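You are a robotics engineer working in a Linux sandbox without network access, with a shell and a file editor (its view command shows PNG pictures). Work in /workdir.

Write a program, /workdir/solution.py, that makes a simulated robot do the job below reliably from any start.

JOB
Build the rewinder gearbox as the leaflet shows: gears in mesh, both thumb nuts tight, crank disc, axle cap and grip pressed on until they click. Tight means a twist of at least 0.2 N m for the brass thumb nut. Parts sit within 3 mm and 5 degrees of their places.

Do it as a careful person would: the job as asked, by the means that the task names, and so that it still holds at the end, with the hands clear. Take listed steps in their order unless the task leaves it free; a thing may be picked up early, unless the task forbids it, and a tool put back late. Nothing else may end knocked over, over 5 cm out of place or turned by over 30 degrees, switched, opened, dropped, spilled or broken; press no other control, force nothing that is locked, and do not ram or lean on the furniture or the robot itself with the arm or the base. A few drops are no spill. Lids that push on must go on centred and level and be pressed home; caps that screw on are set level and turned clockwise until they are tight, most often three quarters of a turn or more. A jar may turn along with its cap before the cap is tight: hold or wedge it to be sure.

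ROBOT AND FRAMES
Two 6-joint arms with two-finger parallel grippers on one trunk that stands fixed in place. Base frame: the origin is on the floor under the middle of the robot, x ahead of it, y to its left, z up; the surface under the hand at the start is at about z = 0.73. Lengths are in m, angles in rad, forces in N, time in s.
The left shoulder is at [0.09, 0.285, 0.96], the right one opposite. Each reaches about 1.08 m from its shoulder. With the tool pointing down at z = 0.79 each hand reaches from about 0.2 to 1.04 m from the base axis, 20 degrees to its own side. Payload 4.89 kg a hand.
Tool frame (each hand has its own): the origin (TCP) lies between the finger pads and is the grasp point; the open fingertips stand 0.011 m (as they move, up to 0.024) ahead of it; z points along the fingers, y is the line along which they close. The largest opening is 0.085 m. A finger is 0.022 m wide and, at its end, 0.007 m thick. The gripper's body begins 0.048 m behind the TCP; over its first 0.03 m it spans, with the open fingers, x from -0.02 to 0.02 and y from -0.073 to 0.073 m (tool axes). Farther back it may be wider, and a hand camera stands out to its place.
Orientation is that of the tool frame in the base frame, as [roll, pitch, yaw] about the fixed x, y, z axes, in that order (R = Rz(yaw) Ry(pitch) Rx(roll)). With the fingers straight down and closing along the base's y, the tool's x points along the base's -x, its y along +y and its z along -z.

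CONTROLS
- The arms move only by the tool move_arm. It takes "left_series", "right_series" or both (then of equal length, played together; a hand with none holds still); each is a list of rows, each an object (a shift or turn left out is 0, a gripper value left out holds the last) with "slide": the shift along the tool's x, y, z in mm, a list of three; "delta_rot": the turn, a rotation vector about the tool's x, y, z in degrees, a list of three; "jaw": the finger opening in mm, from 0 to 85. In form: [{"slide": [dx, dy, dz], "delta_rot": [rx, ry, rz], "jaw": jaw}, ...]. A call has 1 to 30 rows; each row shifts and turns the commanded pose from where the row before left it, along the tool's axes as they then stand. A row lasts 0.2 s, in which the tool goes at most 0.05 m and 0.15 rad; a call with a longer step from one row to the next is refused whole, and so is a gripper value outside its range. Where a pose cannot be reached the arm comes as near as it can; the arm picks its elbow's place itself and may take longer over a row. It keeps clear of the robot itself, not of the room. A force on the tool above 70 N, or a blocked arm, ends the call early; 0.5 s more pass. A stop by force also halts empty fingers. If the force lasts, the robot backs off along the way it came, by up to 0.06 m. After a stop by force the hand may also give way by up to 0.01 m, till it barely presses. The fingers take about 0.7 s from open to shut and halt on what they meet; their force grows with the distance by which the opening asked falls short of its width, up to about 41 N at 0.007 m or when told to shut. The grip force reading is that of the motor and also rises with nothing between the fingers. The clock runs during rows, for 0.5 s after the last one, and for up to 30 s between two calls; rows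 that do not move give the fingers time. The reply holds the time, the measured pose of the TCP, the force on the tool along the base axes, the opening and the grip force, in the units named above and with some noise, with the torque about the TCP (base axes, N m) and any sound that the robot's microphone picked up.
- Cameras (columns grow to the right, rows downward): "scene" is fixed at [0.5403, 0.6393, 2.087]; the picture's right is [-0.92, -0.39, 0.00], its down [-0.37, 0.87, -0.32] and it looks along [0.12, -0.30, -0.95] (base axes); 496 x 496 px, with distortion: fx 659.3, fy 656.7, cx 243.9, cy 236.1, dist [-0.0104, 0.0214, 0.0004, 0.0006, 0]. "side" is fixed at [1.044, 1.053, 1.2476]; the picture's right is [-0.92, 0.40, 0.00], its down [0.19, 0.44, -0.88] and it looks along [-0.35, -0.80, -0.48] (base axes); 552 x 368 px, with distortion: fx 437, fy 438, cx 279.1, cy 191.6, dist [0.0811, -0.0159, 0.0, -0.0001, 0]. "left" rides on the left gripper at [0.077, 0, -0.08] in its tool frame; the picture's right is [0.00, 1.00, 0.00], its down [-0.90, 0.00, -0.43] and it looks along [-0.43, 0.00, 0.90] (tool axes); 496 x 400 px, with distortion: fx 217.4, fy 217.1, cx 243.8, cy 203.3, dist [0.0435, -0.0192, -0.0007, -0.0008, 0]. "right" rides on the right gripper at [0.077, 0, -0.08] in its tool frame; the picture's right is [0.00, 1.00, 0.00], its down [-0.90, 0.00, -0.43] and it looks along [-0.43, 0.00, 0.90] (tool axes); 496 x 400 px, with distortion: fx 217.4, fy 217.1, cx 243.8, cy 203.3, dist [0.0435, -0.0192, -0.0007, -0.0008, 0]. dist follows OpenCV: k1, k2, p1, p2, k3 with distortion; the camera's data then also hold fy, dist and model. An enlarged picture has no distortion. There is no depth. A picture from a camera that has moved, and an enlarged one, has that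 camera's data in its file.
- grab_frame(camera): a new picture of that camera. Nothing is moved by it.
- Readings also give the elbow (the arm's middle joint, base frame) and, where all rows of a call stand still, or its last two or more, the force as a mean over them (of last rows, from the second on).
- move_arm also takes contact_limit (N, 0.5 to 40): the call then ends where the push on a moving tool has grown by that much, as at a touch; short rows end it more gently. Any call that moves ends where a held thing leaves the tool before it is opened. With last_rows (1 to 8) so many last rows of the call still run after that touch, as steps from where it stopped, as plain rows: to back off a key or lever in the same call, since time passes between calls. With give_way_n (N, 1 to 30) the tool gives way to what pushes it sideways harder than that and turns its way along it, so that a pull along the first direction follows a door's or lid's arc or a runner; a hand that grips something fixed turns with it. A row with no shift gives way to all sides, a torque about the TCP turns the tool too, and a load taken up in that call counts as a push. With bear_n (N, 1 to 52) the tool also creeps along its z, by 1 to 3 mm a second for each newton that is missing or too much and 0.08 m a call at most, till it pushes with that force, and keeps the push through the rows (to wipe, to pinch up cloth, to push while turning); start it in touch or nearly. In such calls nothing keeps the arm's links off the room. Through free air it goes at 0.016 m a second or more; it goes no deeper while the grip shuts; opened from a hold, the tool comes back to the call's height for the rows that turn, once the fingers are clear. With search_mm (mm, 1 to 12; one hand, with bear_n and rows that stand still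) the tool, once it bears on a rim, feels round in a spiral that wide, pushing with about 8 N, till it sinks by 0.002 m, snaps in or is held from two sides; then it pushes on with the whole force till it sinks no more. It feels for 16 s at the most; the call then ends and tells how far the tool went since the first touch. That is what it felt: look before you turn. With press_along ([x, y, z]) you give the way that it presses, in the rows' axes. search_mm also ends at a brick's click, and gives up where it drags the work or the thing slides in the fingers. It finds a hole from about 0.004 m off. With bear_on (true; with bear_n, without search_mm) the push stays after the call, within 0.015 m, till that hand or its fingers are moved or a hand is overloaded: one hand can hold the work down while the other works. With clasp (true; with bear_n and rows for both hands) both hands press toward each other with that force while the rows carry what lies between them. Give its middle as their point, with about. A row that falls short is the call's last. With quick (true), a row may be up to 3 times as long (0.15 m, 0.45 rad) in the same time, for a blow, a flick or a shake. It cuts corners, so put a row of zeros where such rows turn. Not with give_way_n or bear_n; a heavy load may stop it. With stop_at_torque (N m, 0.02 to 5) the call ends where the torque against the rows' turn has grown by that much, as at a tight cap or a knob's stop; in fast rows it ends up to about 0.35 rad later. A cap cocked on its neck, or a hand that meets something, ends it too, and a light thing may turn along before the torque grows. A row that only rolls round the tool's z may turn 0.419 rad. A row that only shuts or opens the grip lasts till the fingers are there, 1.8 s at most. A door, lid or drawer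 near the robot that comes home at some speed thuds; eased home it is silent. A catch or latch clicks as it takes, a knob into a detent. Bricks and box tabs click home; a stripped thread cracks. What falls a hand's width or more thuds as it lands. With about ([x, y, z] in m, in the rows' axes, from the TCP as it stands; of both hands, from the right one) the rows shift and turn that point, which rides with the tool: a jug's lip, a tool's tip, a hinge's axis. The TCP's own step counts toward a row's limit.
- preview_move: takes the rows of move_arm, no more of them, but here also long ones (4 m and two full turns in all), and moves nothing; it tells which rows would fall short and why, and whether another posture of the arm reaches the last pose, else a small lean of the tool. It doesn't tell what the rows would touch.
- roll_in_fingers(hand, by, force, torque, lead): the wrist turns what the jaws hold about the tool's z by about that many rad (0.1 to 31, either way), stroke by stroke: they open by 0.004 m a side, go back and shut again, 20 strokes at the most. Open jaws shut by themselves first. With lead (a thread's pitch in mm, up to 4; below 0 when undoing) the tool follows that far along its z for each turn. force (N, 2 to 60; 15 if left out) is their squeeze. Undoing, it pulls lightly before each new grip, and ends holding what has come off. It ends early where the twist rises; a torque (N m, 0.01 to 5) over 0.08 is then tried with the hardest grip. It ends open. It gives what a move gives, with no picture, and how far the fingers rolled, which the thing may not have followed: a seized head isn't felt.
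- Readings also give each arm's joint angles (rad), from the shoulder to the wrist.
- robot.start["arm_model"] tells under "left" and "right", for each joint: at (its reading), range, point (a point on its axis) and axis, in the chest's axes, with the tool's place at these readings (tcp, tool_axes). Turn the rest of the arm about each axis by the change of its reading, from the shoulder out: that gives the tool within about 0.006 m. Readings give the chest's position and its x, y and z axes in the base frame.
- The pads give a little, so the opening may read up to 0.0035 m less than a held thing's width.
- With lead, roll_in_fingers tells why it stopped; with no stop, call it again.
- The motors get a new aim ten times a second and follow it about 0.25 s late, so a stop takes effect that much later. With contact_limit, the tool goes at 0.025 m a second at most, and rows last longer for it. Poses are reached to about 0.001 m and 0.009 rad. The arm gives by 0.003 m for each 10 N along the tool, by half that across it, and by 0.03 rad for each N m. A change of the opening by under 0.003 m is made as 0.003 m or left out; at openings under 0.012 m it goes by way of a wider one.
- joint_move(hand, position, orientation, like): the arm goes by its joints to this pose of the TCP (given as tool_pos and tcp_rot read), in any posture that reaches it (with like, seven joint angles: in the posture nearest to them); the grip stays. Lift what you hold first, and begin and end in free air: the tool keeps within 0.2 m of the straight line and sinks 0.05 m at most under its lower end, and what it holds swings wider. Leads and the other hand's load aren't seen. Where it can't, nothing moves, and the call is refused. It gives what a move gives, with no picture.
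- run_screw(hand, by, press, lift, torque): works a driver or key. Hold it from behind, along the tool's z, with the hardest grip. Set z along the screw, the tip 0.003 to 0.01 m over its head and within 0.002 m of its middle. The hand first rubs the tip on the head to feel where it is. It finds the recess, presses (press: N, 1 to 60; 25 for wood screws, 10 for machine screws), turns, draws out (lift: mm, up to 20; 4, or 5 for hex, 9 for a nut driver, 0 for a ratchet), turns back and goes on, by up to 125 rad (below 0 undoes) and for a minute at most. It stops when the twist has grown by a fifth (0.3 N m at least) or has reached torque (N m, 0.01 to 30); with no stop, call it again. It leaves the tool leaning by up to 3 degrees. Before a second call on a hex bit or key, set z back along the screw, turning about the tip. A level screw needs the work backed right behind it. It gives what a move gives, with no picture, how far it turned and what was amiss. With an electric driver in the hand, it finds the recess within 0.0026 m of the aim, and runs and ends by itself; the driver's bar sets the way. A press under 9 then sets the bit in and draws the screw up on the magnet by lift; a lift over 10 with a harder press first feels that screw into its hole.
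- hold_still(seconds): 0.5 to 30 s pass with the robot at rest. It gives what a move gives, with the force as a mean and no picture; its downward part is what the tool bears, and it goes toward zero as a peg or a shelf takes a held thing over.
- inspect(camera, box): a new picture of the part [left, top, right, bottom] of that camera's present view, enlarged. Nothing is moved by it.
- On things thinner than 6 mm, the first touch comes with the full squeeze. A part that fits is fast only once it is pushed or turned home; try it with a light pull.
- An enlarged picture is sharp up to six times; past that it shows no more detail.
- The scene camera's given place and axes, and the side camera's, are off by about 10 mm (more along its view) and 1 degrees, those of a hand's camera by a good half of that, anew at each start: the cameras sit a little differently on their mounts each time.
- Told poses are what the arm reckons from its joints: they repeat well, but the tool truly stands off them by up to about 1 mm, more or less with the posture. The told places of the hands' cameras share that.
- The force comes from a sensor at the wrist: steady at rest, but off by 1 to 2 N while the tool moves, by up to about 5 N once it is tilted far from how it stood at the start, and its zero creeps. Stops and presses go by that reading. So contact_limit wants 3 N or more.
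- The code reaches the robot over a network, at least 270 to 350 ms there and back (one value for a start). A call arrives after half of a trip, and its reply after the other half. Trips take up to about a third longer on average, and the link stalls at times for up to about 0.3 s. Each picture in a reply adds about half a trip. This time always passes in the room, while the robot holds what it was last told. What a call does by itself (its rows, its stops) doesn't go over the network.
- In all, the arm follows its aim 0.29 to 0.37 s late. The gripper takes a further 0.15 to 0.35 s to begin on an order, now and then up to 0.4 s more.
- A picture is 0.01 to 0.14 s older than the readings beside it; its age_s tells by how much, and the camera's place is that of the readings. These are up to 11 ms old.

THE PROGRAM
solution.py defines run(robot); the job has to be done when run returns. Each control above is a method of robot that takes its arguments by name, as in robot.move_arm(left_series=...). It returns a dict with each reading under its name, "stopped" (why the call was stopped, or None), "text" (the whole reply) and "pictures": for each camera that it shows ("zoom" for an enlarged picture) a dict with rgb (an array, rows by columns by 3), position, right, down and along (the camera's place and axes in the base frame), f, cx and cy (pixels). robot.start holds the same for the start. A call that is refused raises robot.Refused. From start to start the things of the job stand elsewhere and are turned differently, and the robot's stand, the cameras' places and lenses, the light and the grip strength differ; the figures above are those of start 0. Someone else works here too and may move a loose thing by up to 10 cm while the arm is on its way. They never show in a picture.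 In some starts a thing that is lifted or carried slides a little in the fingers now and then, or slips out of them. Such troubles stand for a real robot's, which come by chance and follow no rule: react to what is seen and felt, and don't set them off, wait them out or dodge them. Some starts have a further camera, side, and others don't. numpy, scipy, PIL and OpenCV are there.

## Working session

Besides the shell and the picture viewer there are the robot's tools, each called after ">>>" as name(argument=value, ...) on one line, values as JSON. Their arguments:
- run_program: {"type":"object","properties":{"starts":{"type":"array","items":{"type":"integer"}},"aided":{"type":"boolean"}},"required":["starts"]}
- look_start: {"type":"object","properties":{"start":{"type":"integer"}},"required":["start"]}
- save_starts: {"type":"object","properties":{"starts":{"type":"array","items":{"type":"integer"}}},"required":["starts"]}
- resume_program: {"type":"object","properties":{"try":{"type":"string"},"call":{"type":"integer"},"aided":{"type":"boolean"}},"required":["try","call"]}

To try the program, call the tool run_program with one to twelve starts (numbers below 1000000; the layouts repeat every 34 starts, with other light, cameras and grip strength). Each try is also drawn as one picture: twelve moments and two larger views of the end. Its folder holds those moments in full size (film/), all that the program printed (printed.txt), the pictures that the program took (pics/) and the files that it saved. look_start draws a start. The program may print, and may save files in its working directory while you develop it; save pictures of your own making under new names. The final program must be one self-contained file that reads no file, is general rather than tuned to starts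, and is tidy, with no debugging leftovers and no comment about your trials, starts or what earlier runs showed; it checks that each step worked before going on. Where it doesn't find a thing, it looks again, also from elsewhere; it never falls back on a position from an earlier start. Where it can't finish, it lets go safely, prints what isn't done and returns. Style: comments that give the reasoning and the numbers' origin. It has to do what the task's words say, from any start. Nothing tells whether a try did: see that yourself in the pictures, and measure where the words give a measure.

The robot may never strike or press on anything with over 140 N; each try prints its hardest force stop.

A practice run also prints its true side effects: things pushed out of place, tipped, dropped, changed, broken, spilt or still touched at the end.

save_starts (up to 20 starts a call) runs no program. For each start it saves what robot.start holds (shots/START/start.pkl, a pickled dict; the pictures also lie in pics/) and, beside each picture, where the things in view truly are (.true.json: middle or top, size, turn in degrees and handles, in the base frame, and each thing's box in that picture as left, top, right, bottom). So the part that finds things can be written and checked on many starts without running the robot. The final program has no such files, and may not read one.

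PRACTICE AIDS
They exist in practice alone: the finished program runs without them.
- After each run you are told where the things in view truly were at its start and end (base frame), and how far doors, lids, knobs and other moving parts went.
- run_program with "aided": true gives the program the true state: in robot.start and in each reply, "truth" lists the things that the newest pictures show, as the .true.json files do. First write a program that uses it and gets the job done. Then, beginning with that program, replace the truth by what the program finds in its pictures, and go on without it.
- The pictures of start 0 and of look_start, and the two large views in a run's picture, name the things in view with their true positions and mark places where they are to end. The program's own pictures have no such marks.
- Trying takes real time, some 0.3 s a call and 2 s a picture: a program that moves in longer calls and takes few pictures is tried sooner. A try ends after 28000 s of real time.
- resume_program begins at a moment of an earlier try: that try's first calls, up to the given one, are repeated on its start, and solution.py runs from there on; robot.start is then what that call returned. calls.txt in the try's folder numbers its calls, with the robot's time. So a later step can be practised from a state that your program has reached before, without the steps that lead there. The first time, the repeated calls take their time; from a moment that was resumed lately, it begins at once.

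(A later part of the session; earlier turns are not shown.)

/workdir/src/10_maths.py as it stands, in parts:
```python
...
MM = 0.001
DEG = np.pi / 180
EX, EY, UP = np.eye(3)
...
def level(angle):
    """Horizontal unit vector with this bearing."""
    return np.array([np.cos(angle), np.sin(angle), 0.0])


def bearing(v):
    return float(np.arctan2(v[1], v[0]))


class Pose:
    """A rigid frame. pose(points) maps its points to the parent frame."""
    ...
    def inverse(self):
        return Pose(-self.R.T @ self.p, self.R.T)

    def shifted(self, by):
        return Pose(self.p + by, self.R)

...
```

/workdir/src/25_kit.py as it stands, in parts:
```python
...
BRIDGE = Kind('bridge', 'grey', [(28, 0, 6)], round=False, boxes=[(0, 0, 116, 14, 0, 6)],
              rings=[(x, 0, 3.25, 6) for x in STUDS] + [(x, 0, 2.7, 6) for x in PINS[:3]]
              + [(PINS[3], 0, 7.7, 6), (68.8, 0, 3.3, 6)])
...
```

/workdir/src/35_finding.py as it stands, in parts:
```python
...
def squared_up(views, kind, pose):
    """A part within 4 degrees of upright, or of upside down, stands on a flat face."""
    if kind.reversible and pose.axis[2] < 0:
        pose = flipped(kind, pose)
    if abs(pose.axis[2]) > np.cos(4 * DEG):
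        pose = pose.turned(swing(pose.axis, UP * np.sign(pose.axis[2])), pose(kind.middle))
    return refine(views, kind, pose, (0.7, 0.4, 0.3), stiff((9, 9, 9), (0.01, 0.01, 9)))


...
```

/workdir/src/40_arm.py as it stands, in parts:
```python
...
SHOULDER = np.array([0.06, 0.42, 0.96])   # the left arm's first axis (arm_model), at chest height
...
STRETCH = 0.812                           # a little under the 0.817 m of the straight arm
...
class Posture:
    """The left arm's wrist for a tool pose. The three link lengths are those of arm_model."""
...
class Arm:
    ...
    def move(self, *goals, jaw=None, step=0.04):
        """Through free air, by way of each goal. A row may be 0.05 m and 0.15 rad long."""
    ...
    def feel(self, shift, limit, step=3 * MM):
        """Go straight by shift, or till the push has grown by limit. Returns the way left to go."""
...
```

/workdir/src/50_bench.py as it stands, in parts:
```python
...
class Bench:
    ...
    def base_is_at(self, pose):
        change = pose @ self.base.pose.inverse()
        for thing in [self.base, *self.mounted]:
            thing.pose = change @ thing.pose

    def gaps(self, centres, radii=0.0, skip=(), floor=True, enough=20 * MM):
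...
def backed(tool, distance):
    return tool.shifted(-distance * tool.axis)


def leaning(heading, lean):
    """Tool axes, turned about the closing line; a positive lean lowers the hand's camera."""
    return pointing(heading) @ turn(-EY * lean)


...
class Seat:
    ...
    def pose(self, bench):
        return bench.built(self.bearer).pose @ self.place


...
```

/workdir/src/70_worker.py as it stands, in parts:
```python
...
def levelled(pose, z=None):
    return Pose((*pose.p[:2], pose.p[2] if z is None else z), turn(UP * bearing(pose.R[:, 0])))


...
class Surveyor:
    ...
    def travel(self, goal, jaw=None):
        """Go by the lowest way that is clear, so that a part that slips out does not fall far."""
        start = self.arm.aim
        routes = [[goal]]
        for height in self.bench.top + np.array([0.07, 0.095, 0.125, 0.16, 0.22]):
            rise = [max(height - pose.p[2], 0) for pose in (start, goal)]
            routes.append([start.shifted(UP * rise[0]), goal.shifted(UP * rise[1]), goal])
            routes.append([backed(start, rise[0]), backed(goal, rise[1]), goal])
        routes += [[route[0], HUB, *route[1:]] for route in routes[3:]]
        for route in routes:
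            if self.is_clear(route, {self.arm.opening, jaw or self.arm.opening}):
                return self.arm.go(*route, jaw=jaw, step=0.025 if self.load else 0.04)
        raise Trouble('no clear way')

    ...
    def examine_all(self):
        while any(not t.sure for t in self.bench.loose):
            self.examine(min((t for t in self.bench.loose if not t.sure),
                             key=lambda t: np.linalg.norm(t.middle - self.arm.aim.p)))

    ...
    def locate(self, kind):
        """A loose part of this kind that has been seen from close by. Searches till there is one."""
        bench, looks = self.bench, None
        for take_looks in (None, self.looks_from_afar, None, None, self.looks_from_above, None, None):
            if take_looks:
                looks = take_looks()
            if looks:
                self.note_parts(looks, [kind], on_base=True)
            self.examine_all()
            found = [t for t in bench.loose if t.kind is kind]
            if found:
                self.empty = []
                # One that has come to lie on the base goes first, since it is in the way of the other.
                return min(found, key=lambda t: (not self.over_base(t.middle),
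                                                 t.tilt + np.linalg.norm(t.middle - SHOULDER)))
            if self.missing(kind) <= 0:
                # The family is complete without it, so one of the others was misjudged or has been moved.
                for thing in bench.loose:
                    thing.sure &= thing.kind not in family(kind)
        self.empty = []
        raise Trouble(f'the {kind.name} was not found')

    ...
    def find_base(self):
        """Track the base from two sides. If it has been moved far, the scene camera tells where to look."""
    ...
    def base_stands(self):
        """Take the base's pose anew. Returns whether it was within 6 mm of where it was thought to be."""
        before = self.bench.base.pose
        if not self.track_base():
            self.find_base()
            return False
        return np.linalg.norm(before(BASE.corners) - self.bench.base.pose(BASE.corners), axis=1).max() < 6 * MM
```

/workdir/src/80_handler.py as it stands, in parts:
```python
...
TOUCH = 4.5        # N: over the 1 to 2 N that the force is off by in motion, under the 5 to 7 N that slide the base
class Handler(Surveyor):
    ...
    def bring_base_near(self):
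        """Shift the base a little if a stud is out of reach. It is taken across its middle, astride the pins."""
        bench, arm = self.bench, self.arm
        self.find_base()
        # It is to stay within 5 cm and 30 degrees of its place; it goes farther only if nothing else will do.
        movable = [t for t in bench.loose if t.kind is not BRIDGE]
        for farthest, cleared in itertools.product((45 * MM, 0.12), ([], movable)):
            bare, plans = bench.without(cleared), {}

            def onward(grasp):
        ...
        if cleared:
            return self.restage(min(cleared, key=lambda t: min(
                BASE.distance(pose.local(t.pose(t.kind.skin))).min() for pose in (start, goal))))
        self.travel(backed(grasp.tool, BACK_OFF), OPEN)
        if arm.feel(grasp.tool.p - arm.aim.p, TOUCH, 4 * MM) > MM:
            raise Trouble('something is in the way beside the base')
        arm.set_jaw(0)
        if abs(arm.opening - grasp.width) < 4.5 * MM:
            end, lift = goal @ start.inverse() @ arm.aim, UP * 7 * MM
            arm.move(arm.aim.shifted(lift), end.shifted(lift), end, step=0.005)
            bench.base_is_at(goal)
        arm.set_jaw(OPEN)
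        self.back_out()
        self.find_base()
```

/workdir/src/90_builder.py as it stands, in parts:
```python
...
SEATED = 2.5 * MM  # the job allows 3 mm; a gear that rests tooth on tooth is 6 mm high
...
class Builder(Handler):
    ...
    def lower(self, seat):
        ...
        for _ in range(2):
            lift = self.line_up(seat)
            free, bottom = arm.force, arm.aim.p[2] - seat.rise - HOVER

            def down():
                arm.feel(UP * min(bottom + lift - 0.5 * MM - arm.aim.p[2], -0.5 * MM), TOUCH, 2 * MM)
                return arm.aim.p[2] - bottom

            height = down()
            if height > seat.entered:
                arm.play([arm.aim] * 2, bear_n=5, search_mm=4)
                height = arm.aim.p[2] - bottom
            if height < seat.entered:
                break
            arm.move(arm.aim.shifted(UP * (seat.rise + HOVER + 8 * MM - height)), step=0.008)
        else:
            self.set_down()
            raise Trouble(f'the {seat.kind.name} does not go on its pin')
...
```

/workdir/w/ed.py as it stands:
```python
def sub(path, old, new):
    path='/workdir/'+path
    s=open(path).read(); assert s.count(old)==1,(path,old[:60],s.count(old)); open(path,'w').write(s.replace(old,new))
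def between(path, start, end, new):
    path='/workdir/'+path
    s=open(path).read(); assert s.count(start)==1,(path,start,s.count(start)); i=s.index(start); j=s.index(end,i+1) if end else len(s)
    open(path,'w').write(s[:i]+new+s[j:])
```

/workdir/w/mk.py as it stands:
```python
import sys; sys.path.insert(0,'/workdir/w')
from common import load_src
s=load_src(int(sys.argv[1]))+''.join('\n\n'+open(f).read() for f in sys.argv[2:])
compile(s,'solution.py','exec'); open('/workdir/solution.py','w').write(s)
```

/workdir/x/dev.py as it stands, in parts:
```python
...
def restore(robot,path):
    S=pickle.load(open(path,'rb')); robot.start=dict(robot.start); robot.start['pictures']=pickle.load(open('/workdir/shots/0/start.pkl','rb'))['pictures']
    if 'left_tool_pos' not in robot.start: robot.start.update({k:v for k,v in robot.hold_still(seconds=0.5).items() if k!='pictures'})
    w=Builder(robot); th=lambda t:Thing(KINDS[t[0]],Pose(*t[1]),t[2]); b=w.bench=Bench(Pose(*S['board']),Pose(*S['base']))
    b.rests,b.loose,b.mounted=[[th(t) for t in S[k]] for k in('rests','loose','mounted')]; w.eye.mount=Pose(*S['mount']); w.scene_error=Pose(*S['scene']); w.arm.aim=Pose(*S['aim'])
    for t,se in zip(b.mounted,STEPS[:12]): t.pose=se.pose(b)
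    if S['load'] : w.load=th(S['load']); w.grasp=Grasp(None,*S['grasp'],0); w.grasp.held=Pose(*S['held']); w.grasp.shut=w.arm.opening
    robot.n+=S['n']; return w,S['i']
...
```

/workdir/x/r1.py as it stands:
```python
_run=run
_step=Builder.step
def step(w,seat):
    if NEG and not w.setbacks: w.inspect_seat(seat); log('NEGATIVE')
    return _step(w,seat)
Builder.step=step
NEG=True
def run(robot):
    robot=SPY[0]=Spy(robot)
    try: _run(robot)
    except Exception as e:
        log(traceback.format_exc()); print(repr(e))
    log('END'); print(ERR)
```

```bash
cd /workdir && cat > /tmp/e.py <<'E'
from ed import *
sub('src/50_bench.py','''        change = pose @ self.base.pose.inverse()
        for thing in [self.base, *self.mounted]:
            thing.pose = change @ thing.pose
''','''        for thing in self.mounted:
            thing.pose = pose @ self.base.pose.inverse() @ thing.pose
        self.base.pose = pose
''')
sub('src/35_finding.py','''    """A part within 4 degrees of upright, or of upside down, stands on a flat face."""''',
'''    """A part that is nearly upright, or upside down, stands on a flat face. The thin bridge shows its lean poorly."""''')
sub('src/35_finding.py','np.cos(4 * DEG):','np.cos((10 if kind is BRIDGE else 4) * DEG):')
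sub('src/50_bench.py','''def leaning(heading, lean):''','''def within_reach(tool):
    """The pose, drawn toward the shoulder as far as the arm needs."""
    for _ in range(3):
        tool = tool.shifted(max(Posture(tool).stretch - STRETCH + MM, 0) * level(bearing(SHOULDER - tool.p)))
    return tool


def leaning(heading, lean):''')
sub('src/70_worker.py','''            routes.append([start.shifted(UP * rise[0]), goal.shifted(UP * rise[1]), goal])
            routes.append([backed(start, rise[0]), backed(goal, rise[1]), goal])
''','''            for lift in (lambda tool, by: tool.shifted(UP * by), backed):
                routes.append([within_reach(lift(start, rise[0])), within_reach(lift(goal, rise[1])), goal])
''')
sub('src/80_handler.py','''        self.find_base()
        # It is to stay''','''        self.examine_all()
        self.find_base()
        # It is to stay''')
sub('src/80_handler.py','''"""Shift the base a little''','''"""Slide the base a little''')
sub('src/80_handler.py','''            end, lift = goal @ start.inverse() @ arm.aim, UP * 7 * MM
            arm.move(arm.aim.shifted(lift), end.shifted(lift), end, step=0.005)
''','''            arm.move(goal @ start.inverse() @ arm.aim, step=0.005)
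''')
between('src/90_builder.py','''            def down():''','''            height = down()
            if height > seat''','''            def down(limit=TOUCH):
                arm.feel(UP * min(bottom + lift - 0.5 * MM - arm.aim.p[2], -0.5 * MM), limit, 2 * MM)
                return arm.aim.p[2] - bottom

''')
E
sed -n 1,30p w/ed.py; PYTHONPATH=w python3 /tmp/e.py; sed -n '/def lower/,/def put_on/p' src/90_builder.py
```

```text
def sub(path, old, new):
    path='/workdir/'+path
    s=open(path).read(); assert s.count(old)==1,(path,old[:60],s.count(old)); open(path,'w').write(s.replace(old,new))
def between(path, start, end, new):
    path='/workdir/'+path
    s=open(path).read(); assert s.count(start)==1,(path,start,s.count(start)); i=s.index(start); j=s.index(end,i+1) if end else len(s)
    open(path,'w').write(s[:i]+new+s[j:])
    def lower(self, seat):
        """Thread the load on its pin and take it down as far as it goes."""
        arm = self.arm
        for _ in range(2):
            lift = self.line_up(seat)
            free, bottom = arm.force, arm.aim.p[2] - seat.rise - HOVER

            def down(limit=TOUCH):
                arm.feel(UP * min(bottom + lift - 0.5 * MM - arm.aim.p[2], -0.5 * MM), limit, 2 * MM)
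                return arm.aim.p[2] - bottom

            height = down()
            if height > seat.entered:
                arm.play([arm.aim] * 2, bear_n=5, search_mm=4)
                height = arm.aim.p[2] - bottom
            if height < seat.entered:
                break
            arm.move(arm.aim.shifted(UP * (seat.rise + HOVER + 8 * MM - height)), step=0.008)
        else:
            self.set_down()
            raise Trouble(f'the {seat.kind.name} does not go on its pin')
        # It stops short where it binds, or where tooth meets tooth: ease it, turn it by a part of a tooth, go on.
        for twist in (5, 5, -15, -5, 12.5):
            if height < lift + seat.rest + SEATED:
                break
            # The arm yields 0.15 mm to each newton across the tool.
            give = np.clip((arm.force - free) * (1, 1, 0) * 0.15 * MM, -MM, MM)
            eased = arm.aim.shifted(give + UP * 1.5 * MM)
            arm.move(eased, eased.turned(turn(UP * twist * DEG * bool(seat.kind.teeth)), seat.pose(self.bench).p))
            height = down()
        return height

    def put_on(self, seat):
```

```bash
cd /workdir && cat runs/02[1-5]*/log.txt | grep " lower " | awk '{k=$4" "$5; v=$NF; if (NF==5) k=$4; a[k]=a[k]" "v} END{for(k in a) print k":"a[k]}'; ls runs/025_start0; tail -5 runs/025_start28/printed.txt | cut -c1-300
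```

```text
tall spacer: 15.0 17.5 13.0 17.5 15.5
short spacer: 5.5 5.5 5.5 5.5 5.5 4.1
red gear: -0.5 -0.5 -0.5 -0.5 -0.5 1.4
pillar: 1.1 -0.5 -0.5 0.9 -0.5 -0.5 -0.5 -0.5 1.3 0.2
crank disc: 2.4
blue gear: 0.9 1.0 -0.5 -0.5 0.6
axle cap: 3.5
thumb nut: 7.4 8.2 7.5 6.2 7.2 5.8 7.2
in lower: pin
bridge: 2.0 5.3 2.1 -0.5 -0.5
green gear: -0.5 -0.5 0.9 -0.5 0.7
yellow gear: 0.5 1.5 0.9 -0.5 -0.5
medium spacer: 15.5 15.5 13.5 5.1 15.5
grip: 1.8
calls.txt
film
film.png
log.txt
ov
pics
printed.txt
scene19.pkl
scene342.pkl
scene566.pkl
solution.py
state139.pkl
state169.pkl
state202.pkl
state233.pkl
state279.pkl
state313.pkl
state370.pkl
state396.pkl
state429.pkl
state45.pkl
state484.pkl
Stopped: no place to look at the thumb nut from. Not done: thumb nut, crank disc, axle cap, grip.
The hand could not be drawn clear.
['the base was not found', 'no place to look at the thumb nut from', 'no place to look at the thumb nut from', 'no place to look at the thumb nut from', 'no place to look at the thumb nut from', 'no place to look at the thumb nut from', 'no clear way', 'no clear way', 'no clear way', 'no clear way',
```

```bash
cd /workdir && cat > /tmp/e.py <<'E'
from ed import *
sub('src/90_builder.py','''        # It stops short where it binds, or where tooth meets tooth: ease it, turn it by a part of a tooth, go on.
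''','''        # It stops short where it binds, or tooth meets tooth: ease it, turn it by part of a tooth, push harder.
''')
sub('src/90_builder.py','''            if height < lift + seat.rest + SEATED:
                break
            # The arm''','''            if height < lift + seat.rest + (MM if seat.kind is BRIDGE else SEATED):
                break
            # The arm''')
sub('src/90_builder.py','''            height = down()
        return height''','''            height = down(3 * TOUCH)
        return height''')
sub('x/r1.py','NEG=True','NEG=False')
sub('x/dev.py',"Bench(Pose(*S['board']),Pose(*S['base']))","Bench(Pose(*S['board']),levelled(Pose(*S['base'])))")
E
PYTHONPATH=w python3 /tmp/e.py; python3 w/mk.py 90 x/dev.py x/r1.py; df -h /workdir | tail -1; du -sh runs
```

```text
/dev/vda        252G  3.7G   78G   5% /
2.2G	runs
```

>>> run_program(starts=[0,1,2,3,5,6,8,9,11,16,20,24])

```text
start 0: the program ran to its end; ended at 1425 s after 598 calls; force stops 0; side effects: none; picture: runs/026_start0/film.png
truly, at the start (base frame, m): gearbox base middle [0.801, 0.26, 0.777], turned -135.0 degrees; train gear middle [0.868, 0.616, 0.748], turned 15.0 degrees; short gear spacer middle [0.906, 0.497, 0.746], turned 178.0 degrees; train gear middle [0.944, 0.284, 0.755], turned 76.0 degrees; medium gear spacer middle [0.682, 0.446, 0.739], turned 109.0 degrees; train gear middle [0.967, 0.565, 0.75], turned 115.0 degrees; tall gear spacer middle [0.738, 0.508, 0.743], turned -7.0 degrees; train gear middle [0.806, 0.532, 0.75], turned 125.0 degrees; gearbox pillar middle [0.867, 0.225, 0.761], turned 96.0 degrees; gearbox pillar middle [0.726, -0.013, 0.749], turned 159.0 degrees; gearbox bridge middle [0.709, 0.33, 0.754], turned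 -135.0 degrees; brass thumb nut middle [0.59, 0.384, 0.737], turned -44.0 degrees; brass thumb nut middle [0.489, 0.112, 0.748], turned 8.0 degrees; crank disc middle [0.641, 0.009, 0.756], turned -64.0 degrees; axle cap middle [0.52, 0.163, 0.749], turned 117.0 degrees; crank grip middle [0.572, 0.065, 0.748], turned 13.0 degrees
truly, at the end (base frame, m): gearbox base middle [0.801, 0.26, 0.777], turned -135.0 degrees; train gear middle [0.838, 0.297, 0.769], turned 28.0 degrees; short gear spacer middle [0.814, 0.272, 0.755], turned -147.0 degrees; train gear middle [0.814, 0.272, 0.773], turned 130.0 degrees; medium gear spacer middle [0.789, 0.248, 0.76], turned 142.0 degrees; train gear middle [0.789, 0.248, 0.777], turned 141.0 degrees; tall gear spacer middle [0.765, 0.223, 0.764], turned 24.0 degrees; train gear middle [0.765, 0.224, 0.791], turned 157.0 degrees; gearbox pillar middle [0.728, 0.187, 0.769], turned 142.0 degrees; gearbox pillar middle [0.874, 0.334, 0.769], turned -171.0 degrees; gearbox bridge middle [0.802, 0.26, 0.791], turned -135.0 degrees; brass thumb nut middle [0.728, 0.187, 0.8], turned -29.0 degrees; brass thumb nut middle [0.875, 0.334, 0.8], turned 50.0 degrees; crank disc middle [0.765, 0.224, 0.809], turned -132.0 degrees; axle cap middle [0.765, 0.223, 0.812], turned 175.0 degrees; crank grip middle [0.753, 0.211, 0.818], turned 142.0 degrees
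The gearbox is built.
[]

start 1: the program ran to its end; ended at 1759 s after 771 calls; force stops 0; side effects: none; picture: runs/026_start1/film.png
truly, at the start (base frame, m): gearbox base middle [0.907, 0.083, 0.777], turned -135.0 degrees; train gear middle [1.016, 0.385, 0.76], turned 156.0 degrees; short gear spacer middle [0.892, 0.164, 0.746], turned -154.0 degrees; train gear middle [1.068, 0.107, 0.755], turned 44.0 degrees; medium gear spacer middle [0.792, 0.264, 0.739], turned 134.0 degrees; train gear middle [1.102, 0.324, 0.75], turned 89.0 degrees; tall gear spacer middle [0.927, 0.32, 0.755], turned -122.0 degrees; train gear middle [0.87, 0.337, 0.743], turned -125.0 degrees; gearbox pillar middle [0.852, -0.145, 0.761], turned -92.0 degrees; gearbox pillar middle [0.798, -0.231, 0.749], turned -92.0 degrees; gearbox bridge middle [0.815, 0.153, 0.754], turned -135.0 degrees; brass thumb nut middle [0.737, 0.227, 0.737], turned 168.0 degrees; brass thumb nut middle [0.702, -0.206, 0.748], turned 68.0 degrees; crank disc middle [0.638, 0.037, 0.756], turned -2.0 degrees; axle cap middle [0.591, -0.081, 0.749], turned -120.0 degrees; crank grip middle [0.805, -0.097, 0.748], turned 52.0 degrees
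truly, at the end (base frame, m): gearbox base middle [0.874, 0.08, 0.777], turned -119.0 degrees; train gear middle [0.899, 0.125, 0.769], turned -17.0 degrees; short gear spacer middle [0.882, 0.095, 0.755], turned -73.0 degrees; train gear middle [0.883, 0.095, 0.773], turned 47.0 degrees; medium gear spacer middle [0.866, 0.065, 0.76], turned -166.0 degrees; train gear middle [0.866, 0.064, 0.777], turned -175.0 degrees; tall gear spacer middle [0.849, 0.034, 0.764], turned -65.0 degrees; train gear middle [0.849, 0.034, 0.791], turned -64.0 degrees; gearbox pillar middle [0.924, 0.17, 0.769], turned 96.0 degrees; gearbox pillar middle [0.823, -0.012, 0.769], turned 94.0 degrees; gearbox bridge middle [0.874, 0.08, 0.791], turned -119.0 degrees; brass thumb nut middle [0.924, 0.171, 0.8], turned 33.0 degrees; brass thumb nut middle [0.824, -0.011, 0.8], turned 141.0 degrees; crank disc middle [0.849, 0.034, 0.809], turned -119.0 degrees; axle cap middle [0.849, 0.034, 0.812], turned -30.0 degrees; crank grip middle [0.84, 0.019, 0.818], turned 136.0 degrees
The gearbox is built.
['no clear way', 'stopped in row 12 (left hand): the held ']

start 2: the program ran to its end; ended at 1065 s after 615 calls; force stops 0; side effects: none; picture: runs/026_start2/film.png
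truly, at the start (base frame, m): gearbox base middle [0.785, 0.27, 0.777], turned 30.0 degrees; train gear middle [1.041, 0.478, 0.76], turned -7.0 degrees; short gear spacer middle [0.692, 0.526, 0.734], turned 107.0 degrees; train gear middle [0.972, 0.356, 0.755], turned -120.0 degrees; medium gear spacer middle [0.739, 0.558, 0.739], turned 64.0 degrees; train gear middle [0.919, 0.634, 0.751], turned 117.0 degrees; tall gear spacer middle [0.734, 0.477, 0.755], turned 31.0 degrees; train gear middle [0.656, 0.472, 0.743], turned -66.0 degrees; gearbox pillar middle [0.693, 0.071, 0.761], turned 154.0 degrees; gearbox pillar middle [0.658, -0.03, 0.738], turned 40.0 degrees; gearbox bridge middle [0.674, 0.366, 0.754], turned -135.0 degrees; brass thumb nut middle [0.556, 0.262, 0.748], turned 133.0 degrees; brass thumb nut middle [0.485, 0.164, 0.748], turned 96.0 degrees; crank disc middle [0.506, 0.221, 0.756], turned -139.0 degrees; axle cap middle [0.555, 0.118, 0.749], turned -68.0 degrees; crank grip middle [0.447, 0.146, 0.748], turned -6.0 degrees
truly, at the end (base frame, m): gearbox base middle [0.744, 0.34, 0.769], turned 31.0 degrees; train gear middle [0.703, 0.309, 0.77], turned -15.0 degrees; short gear spacer middle [0.74, 0.314, 0.774], turned -100.0 degrees; train gear middle [0.731, 0.329, 0.769], turned -174.0 degrees; medium gear spacer middle [0.767, 0.336, 0.772], turned 22.0 degrees; train gear middle [0.758, 0.351, 0.768], turned -68.0 degrees; tall gear spacer middle [0.795, 0.356, 0.772], turned -31.0 degrees; train gear middle [0.782, 0.379, 0.765], turned 96.0 degrees; gearbox pillar middle [0.658, 0.282, 0.77], turned -146.0 degrees; gearbox pillar middle [0.815, 0.425, 0.756], turned 104.0 degrees; gearbox bridge middle [0.674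, 0.366, 0.754], turned -135.0 degrees; brass thumb nut middle [0.556, 0.262, 0.748], turned 133.0 degrees; brass thumb nut middle [0.485, 0.164, 0.748], turned 96.0 degrees; crank disc middle [0.506, 0.221, 0.756], turned -139.0 degrees; axle cap middle [0.555, 0.118, 0.748], turned -68.0 degrees; crank grip middle [0.448, 0.147, 0.748], turned 19.0 degrees
Stopped: the base was not found. Not done: pillar, bridge, thumb nut, thumb nut, crank disc, axle cap, grip.
['stopped in row 11 (left hand): the held ', 'the base was not found', 'the base was not found', 'the base was not found', 'the base was not found', 'the base was not found', 'the base was not found']

start 3: the program ran to its end; ended at 1585 s after 679 calls; force stops 0; side effects: none; picture: runs/026_start3/film.png
truly, at the start (base frame, m): gearbox base middle [0.801, 0.33, 0.777], turned -135.0 degrees; train gear middle [1.094, 0.554, 0.756], turned -173.0 degrees; short gear spacer middle [0.754, 0.647, 0.734], turned -52.0 degrees; train gear middle [0.832, 0.245, 0.755], turned 138.0 degrees; medium gear spacer middle [0.713, 0.535, 0.739], turned -80.0 degrees; train gear middle [1.007, 0.604, 0.751], turned -16.0 degrees; tall gear spacer middle [0.858, 0.548, 0.755], turned -108.0 degrees; train gear middle [0.787, 0.576, 0.751], turned 117.0 degrees; gearbox pillar middle [0.874, 0.288, 0.761], turned 39.0 degrees; gearbox pillar middle [0.701, 0.033, 0.749], turned 165.0 degrees; gearbox bridge middle [0.709, 0.401, 0.754], turned -135.0 degrees; brass thumb nut middle [0.711, 0.189, 0.748], turned -172.0 degrees; brass thumb nut middle [0.537, 0.287, 0.748], turned 25.0 degrees; crank disc middle [0.584, 0.18, 0.756], turned 83.0 degrees; axle cap middle [0.463, 0.125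, 0.736], turned -69.0 degrees; crank grip middle [0.493, 0.199, 0.748], turned -10.0 degrees
truly, at the end (base frame, m): gearbox base middle [0.802, 0.331, 0.777], turned -135.0 degrees; train gear middle [0.838, 0.367, 0.769], turned -52.0 degrees; short gear spacer middle [0.814, 0.342, 0.755], turned -34.0 degrees; train gear middle [0.814, 0.343, 0.773], turned -171.0 degrees; medium gear spacer middle [0.789, 0.318, 0.76], turned -56.0 degrees; train gear middle [0.789, 0.319, 0.777], turned 104.0 degrees; tall gear spacer middle [0.765, 0.294, 0.764], turned -78.0 degrees; train gear middle [0.765, 0.294, 0.792], turned 142.0 degrees; gearbox pillar middle [0.727, 0.257, 0.769], turned 84.0 degrees; gearbox pillar middle [0.876, 0.403, 0.769], turned -135.0 degrees; gearbox bridge middle [0.802, 0.331, 0.791], turned -135.0 degrees; brass thumb nut middle [0.728, 0.258, 0.8], turned 11.0 degrees; brass thumb nut middle [0.876, 0.404, 0.8], turned 54.0 degrees; crank disc middle [0.765, 0.294, 0.809], turned -131.0 degrees; axle cap middle [0.765, 0.294, 0.812], turned 170.0 degrees; crank grip middle [0.753, 0.281, 0.818], turned 107.0 degrees
The gearbox is built.
['the bridge is not on its seat', 'pick grip']

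start 5: the program ran to its end; ended at 1564 s after 677 calls; force stops 0; side effects: none; picture: runs/026_start5/film.png
truly, at the start (base frame, m): gearbox base middle [0.801, 0.33, 0.777], turned -135.0 degrees; train gear middle [1.073, 0.503, 0.76], turned -111.0 degrees; short gear spacer middle [0.75, 0.494, 0.746], turned -150.0 degrees; train gear middle [0.955, 0.366, 0.755], turned 32.0 degrees; medium gear spacer middle [0.807, 0.618, 0.737], turned -134.0 degrees; train gear middle [0.989, 0.607, 0.75], turned 123.0 degrees; tall gear spacer middle [0.726, 0.534, 0.743], turned 83.0 degrees; train gear middle [0.88, 0.518, 0.755], turned -158.0 degrees; gearbox pillar middle [0.939, 0.301, 0.761], turned 41.0 degrees; gearbox pillar middle [0.62, 0.019, 0.761], turned -176.0 degrees; gearbox bridge middle [0.709, 0.401, 0.754], turned -135.0 degrees; brass thumb nut middle [0.715, 0.186, 0.748], turned -14.0 degrees; brass thumb nut middle [0.519, 0.1, 0.739], turned 160.0 degrees; crank disc middle [0.601, 0.211, 0.756], turned -139.0 degrees; axle cap middle [0.523, 0.217, 0.749], turned 52.0 degrees; crank grip middle [0.565, 0.037, 0.736], turned 167.0 degrees
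truly, at the end (base frame, m): gearbox base middle [0.801, 0.331, 0.777], turned -136.0 degrees; train gear middle [0.838, 0.367, 0.769], turned 3.0 degrees; short gear spacer middle [0.813, 0.343, 0.755], turned -57.0 degrees; train gear middle [0.813, 0.343, 0.773], turned 45.0 degrees; medium gear spacer middle [0.789, 0.319, 0.76], turned 124.0 degrees; train gear middle [0.789, 0.319, 0.777], turned 150.0 degrees; tall gear spacer middle [0.764, 0.295, 0.765], turned 112.0 degrees; train gear middle [0.764, 0.295, 0.792], turned -120.0 degrees; gearbox pillar middle [0.726, 0.258, 0.769], turned 101.0 degrees; gearbox pillar middle [0.875, 0.403, 0.769], turned -102.0 degrees; gearbox bridge middle [0.801, 0.331, 0.791], turned -136.0 degrees; brass thumb nut middle [0.875, 0.403, 0.8], turned -15.0 degrees; brass thumb nut middle [0.726, 0.258, 0.8], turned 149.0 degrees; crank disc middle [0.764, 0.295, 0.809], turned -135.0 degrees; axle cap middle [0.764, 0.295, 0.812], turned 111.0 degrees; crank grip middle [0.751, 0.282, 0.818], turned 34.0 degrees
The gearbox is built.
['pick thumb nut']

start 6: the program ran to its end; ended at 1658 s after 733 calls; force stops 0; side effects: none; picture: runs/026_start6/film.png
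truly, at the start (base frame, m): gearbox base middle [0.73, 0.33, 0.777], turned -135.0 degrees; train gear middle [0.946, 0.44, 0.76], turned -12.0 degrees; short gear spacer middle [0.776, 0.537, 0.746], turned 14.0 degrees; train gear middle [0.89, 0.369, 0.755], turned -148.0 degrees; medium gear spacer middle [0.763, 0.65, 0.739], turned 47.0 degrees; train gear middle [0.903, 0.599, 0.75], turned -25.0 degrees; tall gear spacer middle [0.787, 0.622, 0.755], turned 19.0 degrees; train gear middle [0.655, 0.547, 0.743], turned 89.0 degrees; gearbox pillar middle [0.828, 0.257, 0.761], turned 154.0 degrees; gearbox pillar middle [0.622, 0.07, 0.761], turned -113.0 degrees; gearbox bridge middle [0.639, 0.401, 0.754], turned -135.0 degrees; brass thumb nut middle [0.602, 0.206, 0.748], turned -99.0 degrees; brass thumb nut middle [0.513, 0.086, 0.748], turned -13.0 degrees; crank disc middle [0.411, 0.235, 0.756], turned -66.0 degrees; axle cap middle [0.463, 0.114, 0.749], turned -139.0 degrees; crank grip middle [0.486, 0.247, 0.748], turned -157.0 degrees
truly, at the end (base frame, m): gearbox base middle [0.728, 0.331, 0.777], turned -137.0 degrees; train gear middle [0.766, 0.367, 0.769], turned 16.0 degrees; short gear spacer middle [0.74, 0.343, 0.755], turned 42.0 degrees; train gear middle [0.74, 0.343, 0.773], turned -95.0 degrees; medium gear spacer middle [0.715, 0.32, 0.76], turned 138.0 degrees; train gear middle [0.715, 0.32, 0.777], turned 14.0 degrees; tall gear spacer middle [0.69, 0.296, 0.765], turned 31.0 degrees; train gear middle [0.69, 0.296, 0.792], turned 99.0 degrees; gearbox pillar middle [0.652, 0.26, 0.769], turned -133.0 degrees; gearbox pillar middle [0.803, 0.403, 0.769], turned -55.0 degrees; gearbox bridge middle [0.728, 0.332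, 0.791], turned -137.0 degrees; brass thumb nut middle [0.652, 0.26, 0.8], turned -74.0 degrees; brass thumb nut middle [0.803, 0.403, 0.8], turned 46.0 degrees; crank disc middle [0.69, 0.296, 0.809], turned 129.0 degrees; axle cap middle [0.69, 0.296, 0.812], turned -140.0 degrees; crank grip middle [0.679, 0.309, 0.818], turned 95.0 degrees
The gearbox is built.
['the bridge is not on its seat', 'stopped in row 1 (left hand): the held t']

start 8: the program ran to its end; ended at 1553 s after 653 calls; force stops 0; side effects: none; picture: runs/026_start8/film.png
truly, at the start (base frame, m): gearbox base middle [0.766, 0.366, 0.777], turned -135.0 degrees; train gear middle [0.897, 0.679, 0.76], turned -134.0 degrees; short gear spacer middle [0.821, 0.672, 0.734], turned -156.0 degrees; train gear middle [0.938, 0.412, 0.755], turned 145.0 degrees; medium gear spacer middle [0.938, 0.57, 0.751], turned 161.0 degrees; train gear middle [0.998, 0.538, 0.75], turned -120.0 degrees; tall gear spacer middle [0.838, 0.629, 0.755], turned 140.0 degrees; train gear middle [0.768, 0.659, 0.743], turned 46.0 degrees; gearbox pillar middle [0.852, 0.274, 0.761], turned -34.0 degrees; gearbox pillar middle [0.66, 0.115, 0.761], turned 152.0 degrees; gearbox bridge middle [0.674, 0.436, 0.754], turned -135.0 degrees; brass thumb nut middle [0.561, 0.429, 0.737], turned 56.0 degrees; brass thumb nut middle [0.592, 0.1, 0.748], turned -81.0 degrees; crank disc middle [0.618, 0.223, 0.756], turned 68.0 degrees; axle cap middle [0.467, 0.13, 0.737], turned -47.0 degrees; crank grip middle [0.438, 0.223, 0.748], turned -36.0 degrees
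truly, at the end (base frame, m): gearbox base middle [0.764, 0.366, 0.777], turned -135.0 degrees; train gear middle [0.801, 0.403, 0.769], turned -119.0 degrees; short gear spacer middle [0.777, 0.378, 0.755], turned -63.0 degrees; train gear middle [0.777, 0.378, 0.773], turned 175.0 degrees; medium gear spacer middle [0.752, 0.354, 0.76], turned -169.0 degrees; train gear middle [0.752, 0.354, 0.777], turned -86.0 degrees; tall gear spacer middle [0.727, 0.33, 0.765], turned 152.0 degrees; train gear middle [0.727, 0.33, 0.792], turned 68.0 degrees; gearbox pillar middle [0.69, 0.293, 0.769], turned 40.0 degrees; gearbox pillar middle [0.838, 0.439, 0.769], turned -149.0 degrees; gearbox bridge middle [0.764, 0.367, 0.791], turned -135.0 degrees; brass thumb nut middle [0.838, 0.439, 0.8], turned 118.0 degrees; brass thumb nut middle [0.69, 0.293, 0.8], turned -36.0 degrees; crank disc middle [0.727, 0.33, 0.809], turned -135.0 degrees; axle cap middle [0.727, 0.33, 0.812], turned 14.0 degrees; crank grip middle [0.715, 0.317, 0.818], turned 129.0 degrees
The gearbox is built.
['stopped in row 3 (left hand): the held t']

start 9: the program ran to its end; ended at 1849 s after 810 calls; force stops 0; side effects: none; picture: runs/026_start9/film.png
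truly, at the start (base frame, m): gearbox base middle [0.877, 0.215, 0.777], turned -160.0 degrees; train gear middle [1.018, 0.44, 0.76], turned 62.0 degrees; short gear spacer middle [0.95, 0.45, 0.746], turned 53.0 degrees; train gear middle [1.037, 0.296, 0.755], turned -157.0 degrees; medium gear spacer middle [0.82, 0.314, 0.751], turned 70.0 degrees; train gear middle [0.988, 0.577, 0.748], turned -150.0 degrees; tall gear spacer middle [0.75, 0.433, 0.743], turned -166.0 degrees; train gear middle [0.801, 0.465, 0.749], turned -151.0 degrees; gearbox pillar middle [0.812, 0.047, 0.761], turned -170.0 degrees; gearbox pillar middle [0.675, -0.091, 0.761], turned -85.0 degrees; gearbox bridge middle [0.745, 0.295, 0.754], turned -135.0 degrees; brass thumb nut middle [0.658, 0.158, 0.748], turned 82.0 degrees; brass thumb nut middle [0.566, -0.029, 0.737], turned -49.0 degrees; crank disc middle [0.648, -0.032, 0.756], turned 128.0 degrees; axle cap middle [0.597, -0.074, 0.737], turned -4.0 degrees; crank grip middle [0.562, 0.135, 0.748], turned -4.0 degrees
truly, at the end (base frame, m): gearbox base middle [0.87, 0.225, 0.777], turned -138.0 degrees; train gear middle [0.909, 0.26, 0.769], turned -168.0 degrees; short gear spacer middle [0.883, 0.237, 0.755], turned 75.0 degrees; train gear middle [0.883, 0.237, 0.773], turned -39.0 degrees; medium gear spacer middle [0.857, 0.214, 0.76], turned 142.0 degrees; train gear middle [0.857, 0.214, 0.777], turned 120.0 degrees; tall gear spacer middle [0.831, 0.19, 0.764], turned -138.0 degrees; train gear middle [0.831, 0.191, 0.791], turned -108.0 degrees; gearbox pillar middle [0.792, 0.156, 0.769], turned -113.0 degrees; gearbox pillar middle [0.947, 0.294, 0.769], turned -13.0 degrees; gearbox bridge middle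 [0.87, 0.226, 0.791], turned -138.0 degrees; brass thumb nut middle [0.947, 0.295, 0.8], turned 126.0 degrees; brass thumb nut middle [0.792, 0.156, 0.8], turned -53.0 degrees; crank disc middle [0.831, 0.191, 0.809], turned -132.0 degrees; axle cap middle [0.831, 0.191, 0.812], turned 68.0 degrees; crank grip middle [0.82, 0.178, 0.818], turned 150.0 degrees
The gearbox is built.
['stopped in row 3 (left hand): the held t']

start 11: the program ran to its end; ended at 1545 s after 651 calls; force stops 0; side effects: none; picture: runs/026_start11/film.png
truly, at the start (base frame, m): gearbox base middle [0.742, 0.34, 0.777], turned 33.0 degrees; train gear middle [1.031, 0.556, 0.754], turned -2.0 degrees; short gear spacer middle [0.81, 0.626, 0.746], turned 32.0 degrees; train gear middle [0.906, 0.354, 0.755], turned -139.0 degrees; medium gear spacer middle [0.676, 0.56, 0.737], turned 52.0 degrees; train gear middle [0.973, 0.479, 0.75], turned 167.0 degrees; tall gear spacer middle [0.653, 0.563, 0.743], turned -117.0 degrees; train gear middle [0.764, 0.673, 0.743], turned 40.0 degrees; gearbox pillar middle [0.844, 0.298, 0.761], turned 141.0 degrees; gearbox pillar middle [0.665, 0.059, 0.749], turned -158.0 degrees; gearbox bridge middle [0.639, 0.401, 0.754], turned -135.0 degrees; brass thumb nut middle [0.519, 0.41, 0.737], turned -53.0 degrees; brass thumb nut middle [0.503, 0.273, 0.748], turned -13.0 degrees; crank disc middle [0.511, 0.1, 0.756], turned -25.0 degrees; axle cap middle [0.463, 0.065, 0.737], turned 87.0 degrees; crank grip middle [0.525, 0.186, 0.748], turned -14.0 degrees
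truly, at the end (base frame, m): gearbox base middle [0.743, 0.34, 0.777], turned 32.0 degrees; train gear middle [0.699, 0.313, 0.769], turned -83.0 degrees; short gear spacer middle [0.728, 0.331, 0.755], turned 38.0 degrees; train gear middle [0.728, 0.331, 0.773], turned -100.0 degrees; medium gear spacer middle [0.757, 0.349, 0.76], turned 91.0 degrees; train gear middle [0.757, 0.35, 0.777], turned -168.0 degrees; tall gear spacer middle [0.786, 0.368, 0.765], turned -115.0 degrees; train gear middle [0.786, 0.368, 0.792], turned 38.0 degrees; gearbox pillar middle [0.83, 0.396, 0.769], turned 174.0 degrees; gearbox pillar middle [0.655, 0.285, 0.769], turned -126.0 degrees; gearbox bridge middle [0.743, 0.34, 0.791], turned 32.0 degrees; brass thumb nut middle [0.655, 0.285, 0.8], turned -50.0 degrees; brass thumb nut middle [0.831, 0.396, 0.8], turned 2.0 degrees; crank disc middle [0.787, 0.368, 0.809], turned 49.0 degrees; axle cap middle [0.787, 0.368, 0.812], turned 161.0 degrees; crank grip middle [0.798, 0.381, 0.818], turned 128.0 degrees
The gearbox is built.
['pick tall spacer']

start 16: the program ran to its end; ended at 1601 s after 688 calls; force stops 0; side effects: none; picture: runs/026_start16/film.png
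truly, at the start (base frame, m): gearbox base middle [0.773, 0.301, 0.777], turned -135.0 degrees; train gear middle [1.063, 0.454, 0.76], turned 158.0 degrees; short gear spacer middle [0.813, 0.561, 0.735], turned -96.0 degrees; train gear middle [0.931, 0.272, 0.755], turned 127.0 degrees; medium gear spacer middle [0.756, 0.479, 0.739], turned -124.0 degrees; train gear middle [0.869, 0.599, 0.745], turned 36.0 degrees; tall gear spacer middle [0.776, 0.544, 0.743], turned -86.0 degrees; train gear middle [0.919, 0.397, 0.755], turned 122.0 degrees; gearbox pillar middle [0.89, 0.196, 0.761], turned 88.0 degrees; gearbox pillar middle [0.705, 0.012, 0.761], turned 171.0 degrees; gearbox bridge middle [0.709, 0.33, 0.754], turned -135.0 degrees; brass thumb nut middle [0.684, 0.129, 0.748], turned -135.0 degrees; brass thumb nut middle [0.483, 0.103, 0.748], turned -126.0 degrees; crank disc middle [0.504, 0.194, 0.756], turned -92.0 degrees; axle cap middle [0.576, 0.004, 0.749], turned -25.0 degrees; crank grip middle [0.613, 0.106, 0.748], turned 35.0 degrees
truly, at the end (base frame, m): gearbox base middle [0.771, 0.3, 0.777], turned -135.0 degrees; train gear middle [0.808, 0.337, 0.769], turned -78.0 degrees; short gear spacer middle [0.784, 0.312, 0.755], turned -86.0 degrees; train gear middle [0.784, 0.312, 0.773], turned 175.0 degrees; medium gear spacer middle [0.759, 0.288, 0.76], turned -52.0 degrees; train gear middle [0.759, 0.288, 0.777], turned 108.0 degrees; tall gear spacer middle [0.735, 0.264, 0.765], turned -55.0 degrees; train gear middle [0.735, 0.264, 0.792], turned 171.0 degrees; gearbox pillar middle [0.698, 0.227, 0.769], turned 133.0 degrees; gearbox pillar middle [0.845, 0.374, 0.769], turned -129.0 degrees; gearbox bridge middle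 [0.772, 0.3, 0.791], turned -135.0 degrees; brass thumb nut middle [0.698, 0.226, 0.8], turned -88.0 degrees; brass thumb nut middle [0.845, 0.374, 0.8], turned -82.0 degrees; crank disc middle [0.735, 0.264, 0.809], turned -132.0 degrees; axle cap middle [0.735, 0.263, 0.812], turned 50.0 degrees; crank grip middle [0.723, 0.25, 0.818], turned -92.0 degrees
The gearbox is built.
['pick bridge']

start 20: the program ran to its end; ended at 1751 s after 774 calls; force stops 0; side effects: none; picture: runs/026_start20/film.png
truly, at the start (base frame, m): gearbox base middle [0.875, 0.218, 0.777], turned 19.0 degrees; train gear middle [1.039, 0.432, 0.76], turned -148.0 degrees; short gear spacer middle [0.808, 0.454, 0.734], turned 32.0 degrees; train gear middle [1.035, 0.326, 0.755], turned -117.0 degrees; medium gear spacer middle [0.84, 0.516, 0.739], turned 51.0 degrees; train gear middle [0.97, 0.53, 0.75], turned 58.0 degrees; tall gear spacer middle [0.747, 0.363, 0.755], turned 24.0 degrees; train gear middle [0.901, 0.445, 0.755], turned -54.0 degrees; gearbox pillar middle [0.762, -0.016, 0.761], turned -163.0 degrees; gearbox pillar middle [0.684, -0.035, 0.761], turned -99.0 degrees; gearbox bridge middle [0.745, 0.295, 0.754], turned -135.0 degrees; brass thumb nut middle [0.704, 0.11, 0.748], turned -45.0 degrees; brass thumb nut middle [0.576, 0.202, 0.748], turned -116.0 degrees; crank disc middle [0.568, 0.016, 0.756], turned 128.0 degrees; axle cap middle [0.587, 0.102, 0.749], turned -113.0 degrees; crank grip middle [0.725, 0.04, 0.748], turned -127.0 degrees
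truly, at the end (base frame, m): gearbox base middle [0.846, 0.228, 0.777], turned 23.0 degrees; train gear middle [0.798, 0.208, 0.769], turned -41.0 degrees; short gear spacer middle [0.83, 0.221, 0.755], turned 100.0 degrees; train gear middle [0.83, 0.221, 0.773], turned 1.0 degrees; medium gear spacer middle [0.861, 0.234, 0.76], turned 57.0 degrees; train gear middle [0.861, 0.235, 0.777], turned 80.0 degrees; tall gear spacer middle [0.893, 0.248, 0.765], turned 55.0 degrees; train gear middle [0.894, 0.248, 0.792], turned -48.0 degrees; gearbox pillar middle [0.941, 0.268, 0.769], turned -110.0 degrees; gearbox pillar middle [0.75, 0.187, 0.769], turned -46.0 degrees; gearbox bridge middle [0.846, 0.228, 0.791], turned 23.0 degrees; brass thumb nut middle [0.942, 0.268, 0.8], turned -39.0 degrees; brass thumb nut middle [0.75, 0.188, 0.8], turned -98.0 degrees; crank disc middle [0.894, 0.248, 0.809], turned 20.0 degrees; axle cap middle [0.894, 0.248, 0.812], turned -76.0 degrees; crank grip middle [0.91, 0.254, 0.818], turned 129.0 degrees
The gearbox is built.
['the bridge is not on its seat', 'stopped in row 3 (left hand): the held t']

start 24: the program ran to its end; ended at 1411 s after 633 calls; force stops 0; side effects: none; picture: runs/026_start24/film.png
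truly, at the start (base frame, m): gearbox base middle [0.73, 0.401, 0.777], turned -135.0 degrees; train gear middle [1.025, 0.644, 0.748], turned -155.0 degrees; short gear spacer middle [0.726, 0.682, 0.734], turned -57.0 degrees; train gear middle [0.781, 0.334, 0.755], turned 141.0 degrees; medium gear spacer middle [0.778, 0.668, 0.751], turned 176.0 degrees; train gear middle [0.907, 0.681, 0.75], turned -52.0 degrees; tall gear spacer middle [0.609, 0.568, 0.743], turned -136.0 degrees; train gear middle [0.849, 0.561, 0.756], turned -135.0 degrees; gearbox pillar middle [0.873, 0.446, 0.761], turned 153.0 degrees; gearbox pillar middle [0.522, 0.081, 0.738], turned -52.0 degrees; gearbox bridge middle [0.639, 0.472, 0.754], turned -135.0 degrees; brass thumb nut middle [0.634, 0.279, 0.748], turned -167.0 degrees; brass thumb nut middle [0.394, 0.272, 0.748], turned 130.0 degrees; crank disc middle [0.447, 0.346, 0.756], turned 21.0 degrees; axle cap middle [0.508, 0.223, 0.749], turned -63.0 degrees; crank grip middle [0.462, 0.146, 0.736], turned 83.0 degrees
truly, at the end (base frame, m): gearbox base middle [0.731, 0.401, 0.777], turned -135.0 degrees; train gear middle [0.768, 0.438, 0.769], turned -43.0 degrees; short gear spacer middle [0.743, 0.414, 0.755], turned -39.0 degrees; train gear middle [0.744, 0.414, 0.773], turned -170.0 degrees; medium gear spacer middle [0.719, 0.389, 0.76], turned -169.0 degrees; train gear middle [0.719, 0.39, 0.777], turned -34.0 degrees; tall gear spacer middle [0.694, 0.365, 0.764], turned -125.0 degrees; train gear middle [0.694, 0.365, 0.792], turned -100.0 degrees; gearbox pillar middle [0.805, 0.475, 0.769], turned -177.0 degrees; gearbox pillar middle [0.657, 0.328, 0.769], turned 103.0 degrees; gearbox bridge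 middle [0.731, 0.402, 0.791], turned -135.0 degrees; brass thumb nut middle [0.657, 0.328, 0.8], turned 179.0 degrees; brass thumb nut middle [0.805, 0.475, 0.8], turned 162.0 degrees; crank disc middle [0.694, 0.365, 0.809], turned -112.0 degrees; axle cap middle [0.694, 0.365, 0.812], turned -4.0 degrees; crank grip middle [0.688, 0.349, 0.818], turned 150.0 degrees
The gearbox is built.
['the bridge is not on its seat', 'stopped in row 3 (left hand): the held t', 'the grip is not on its seat']
```

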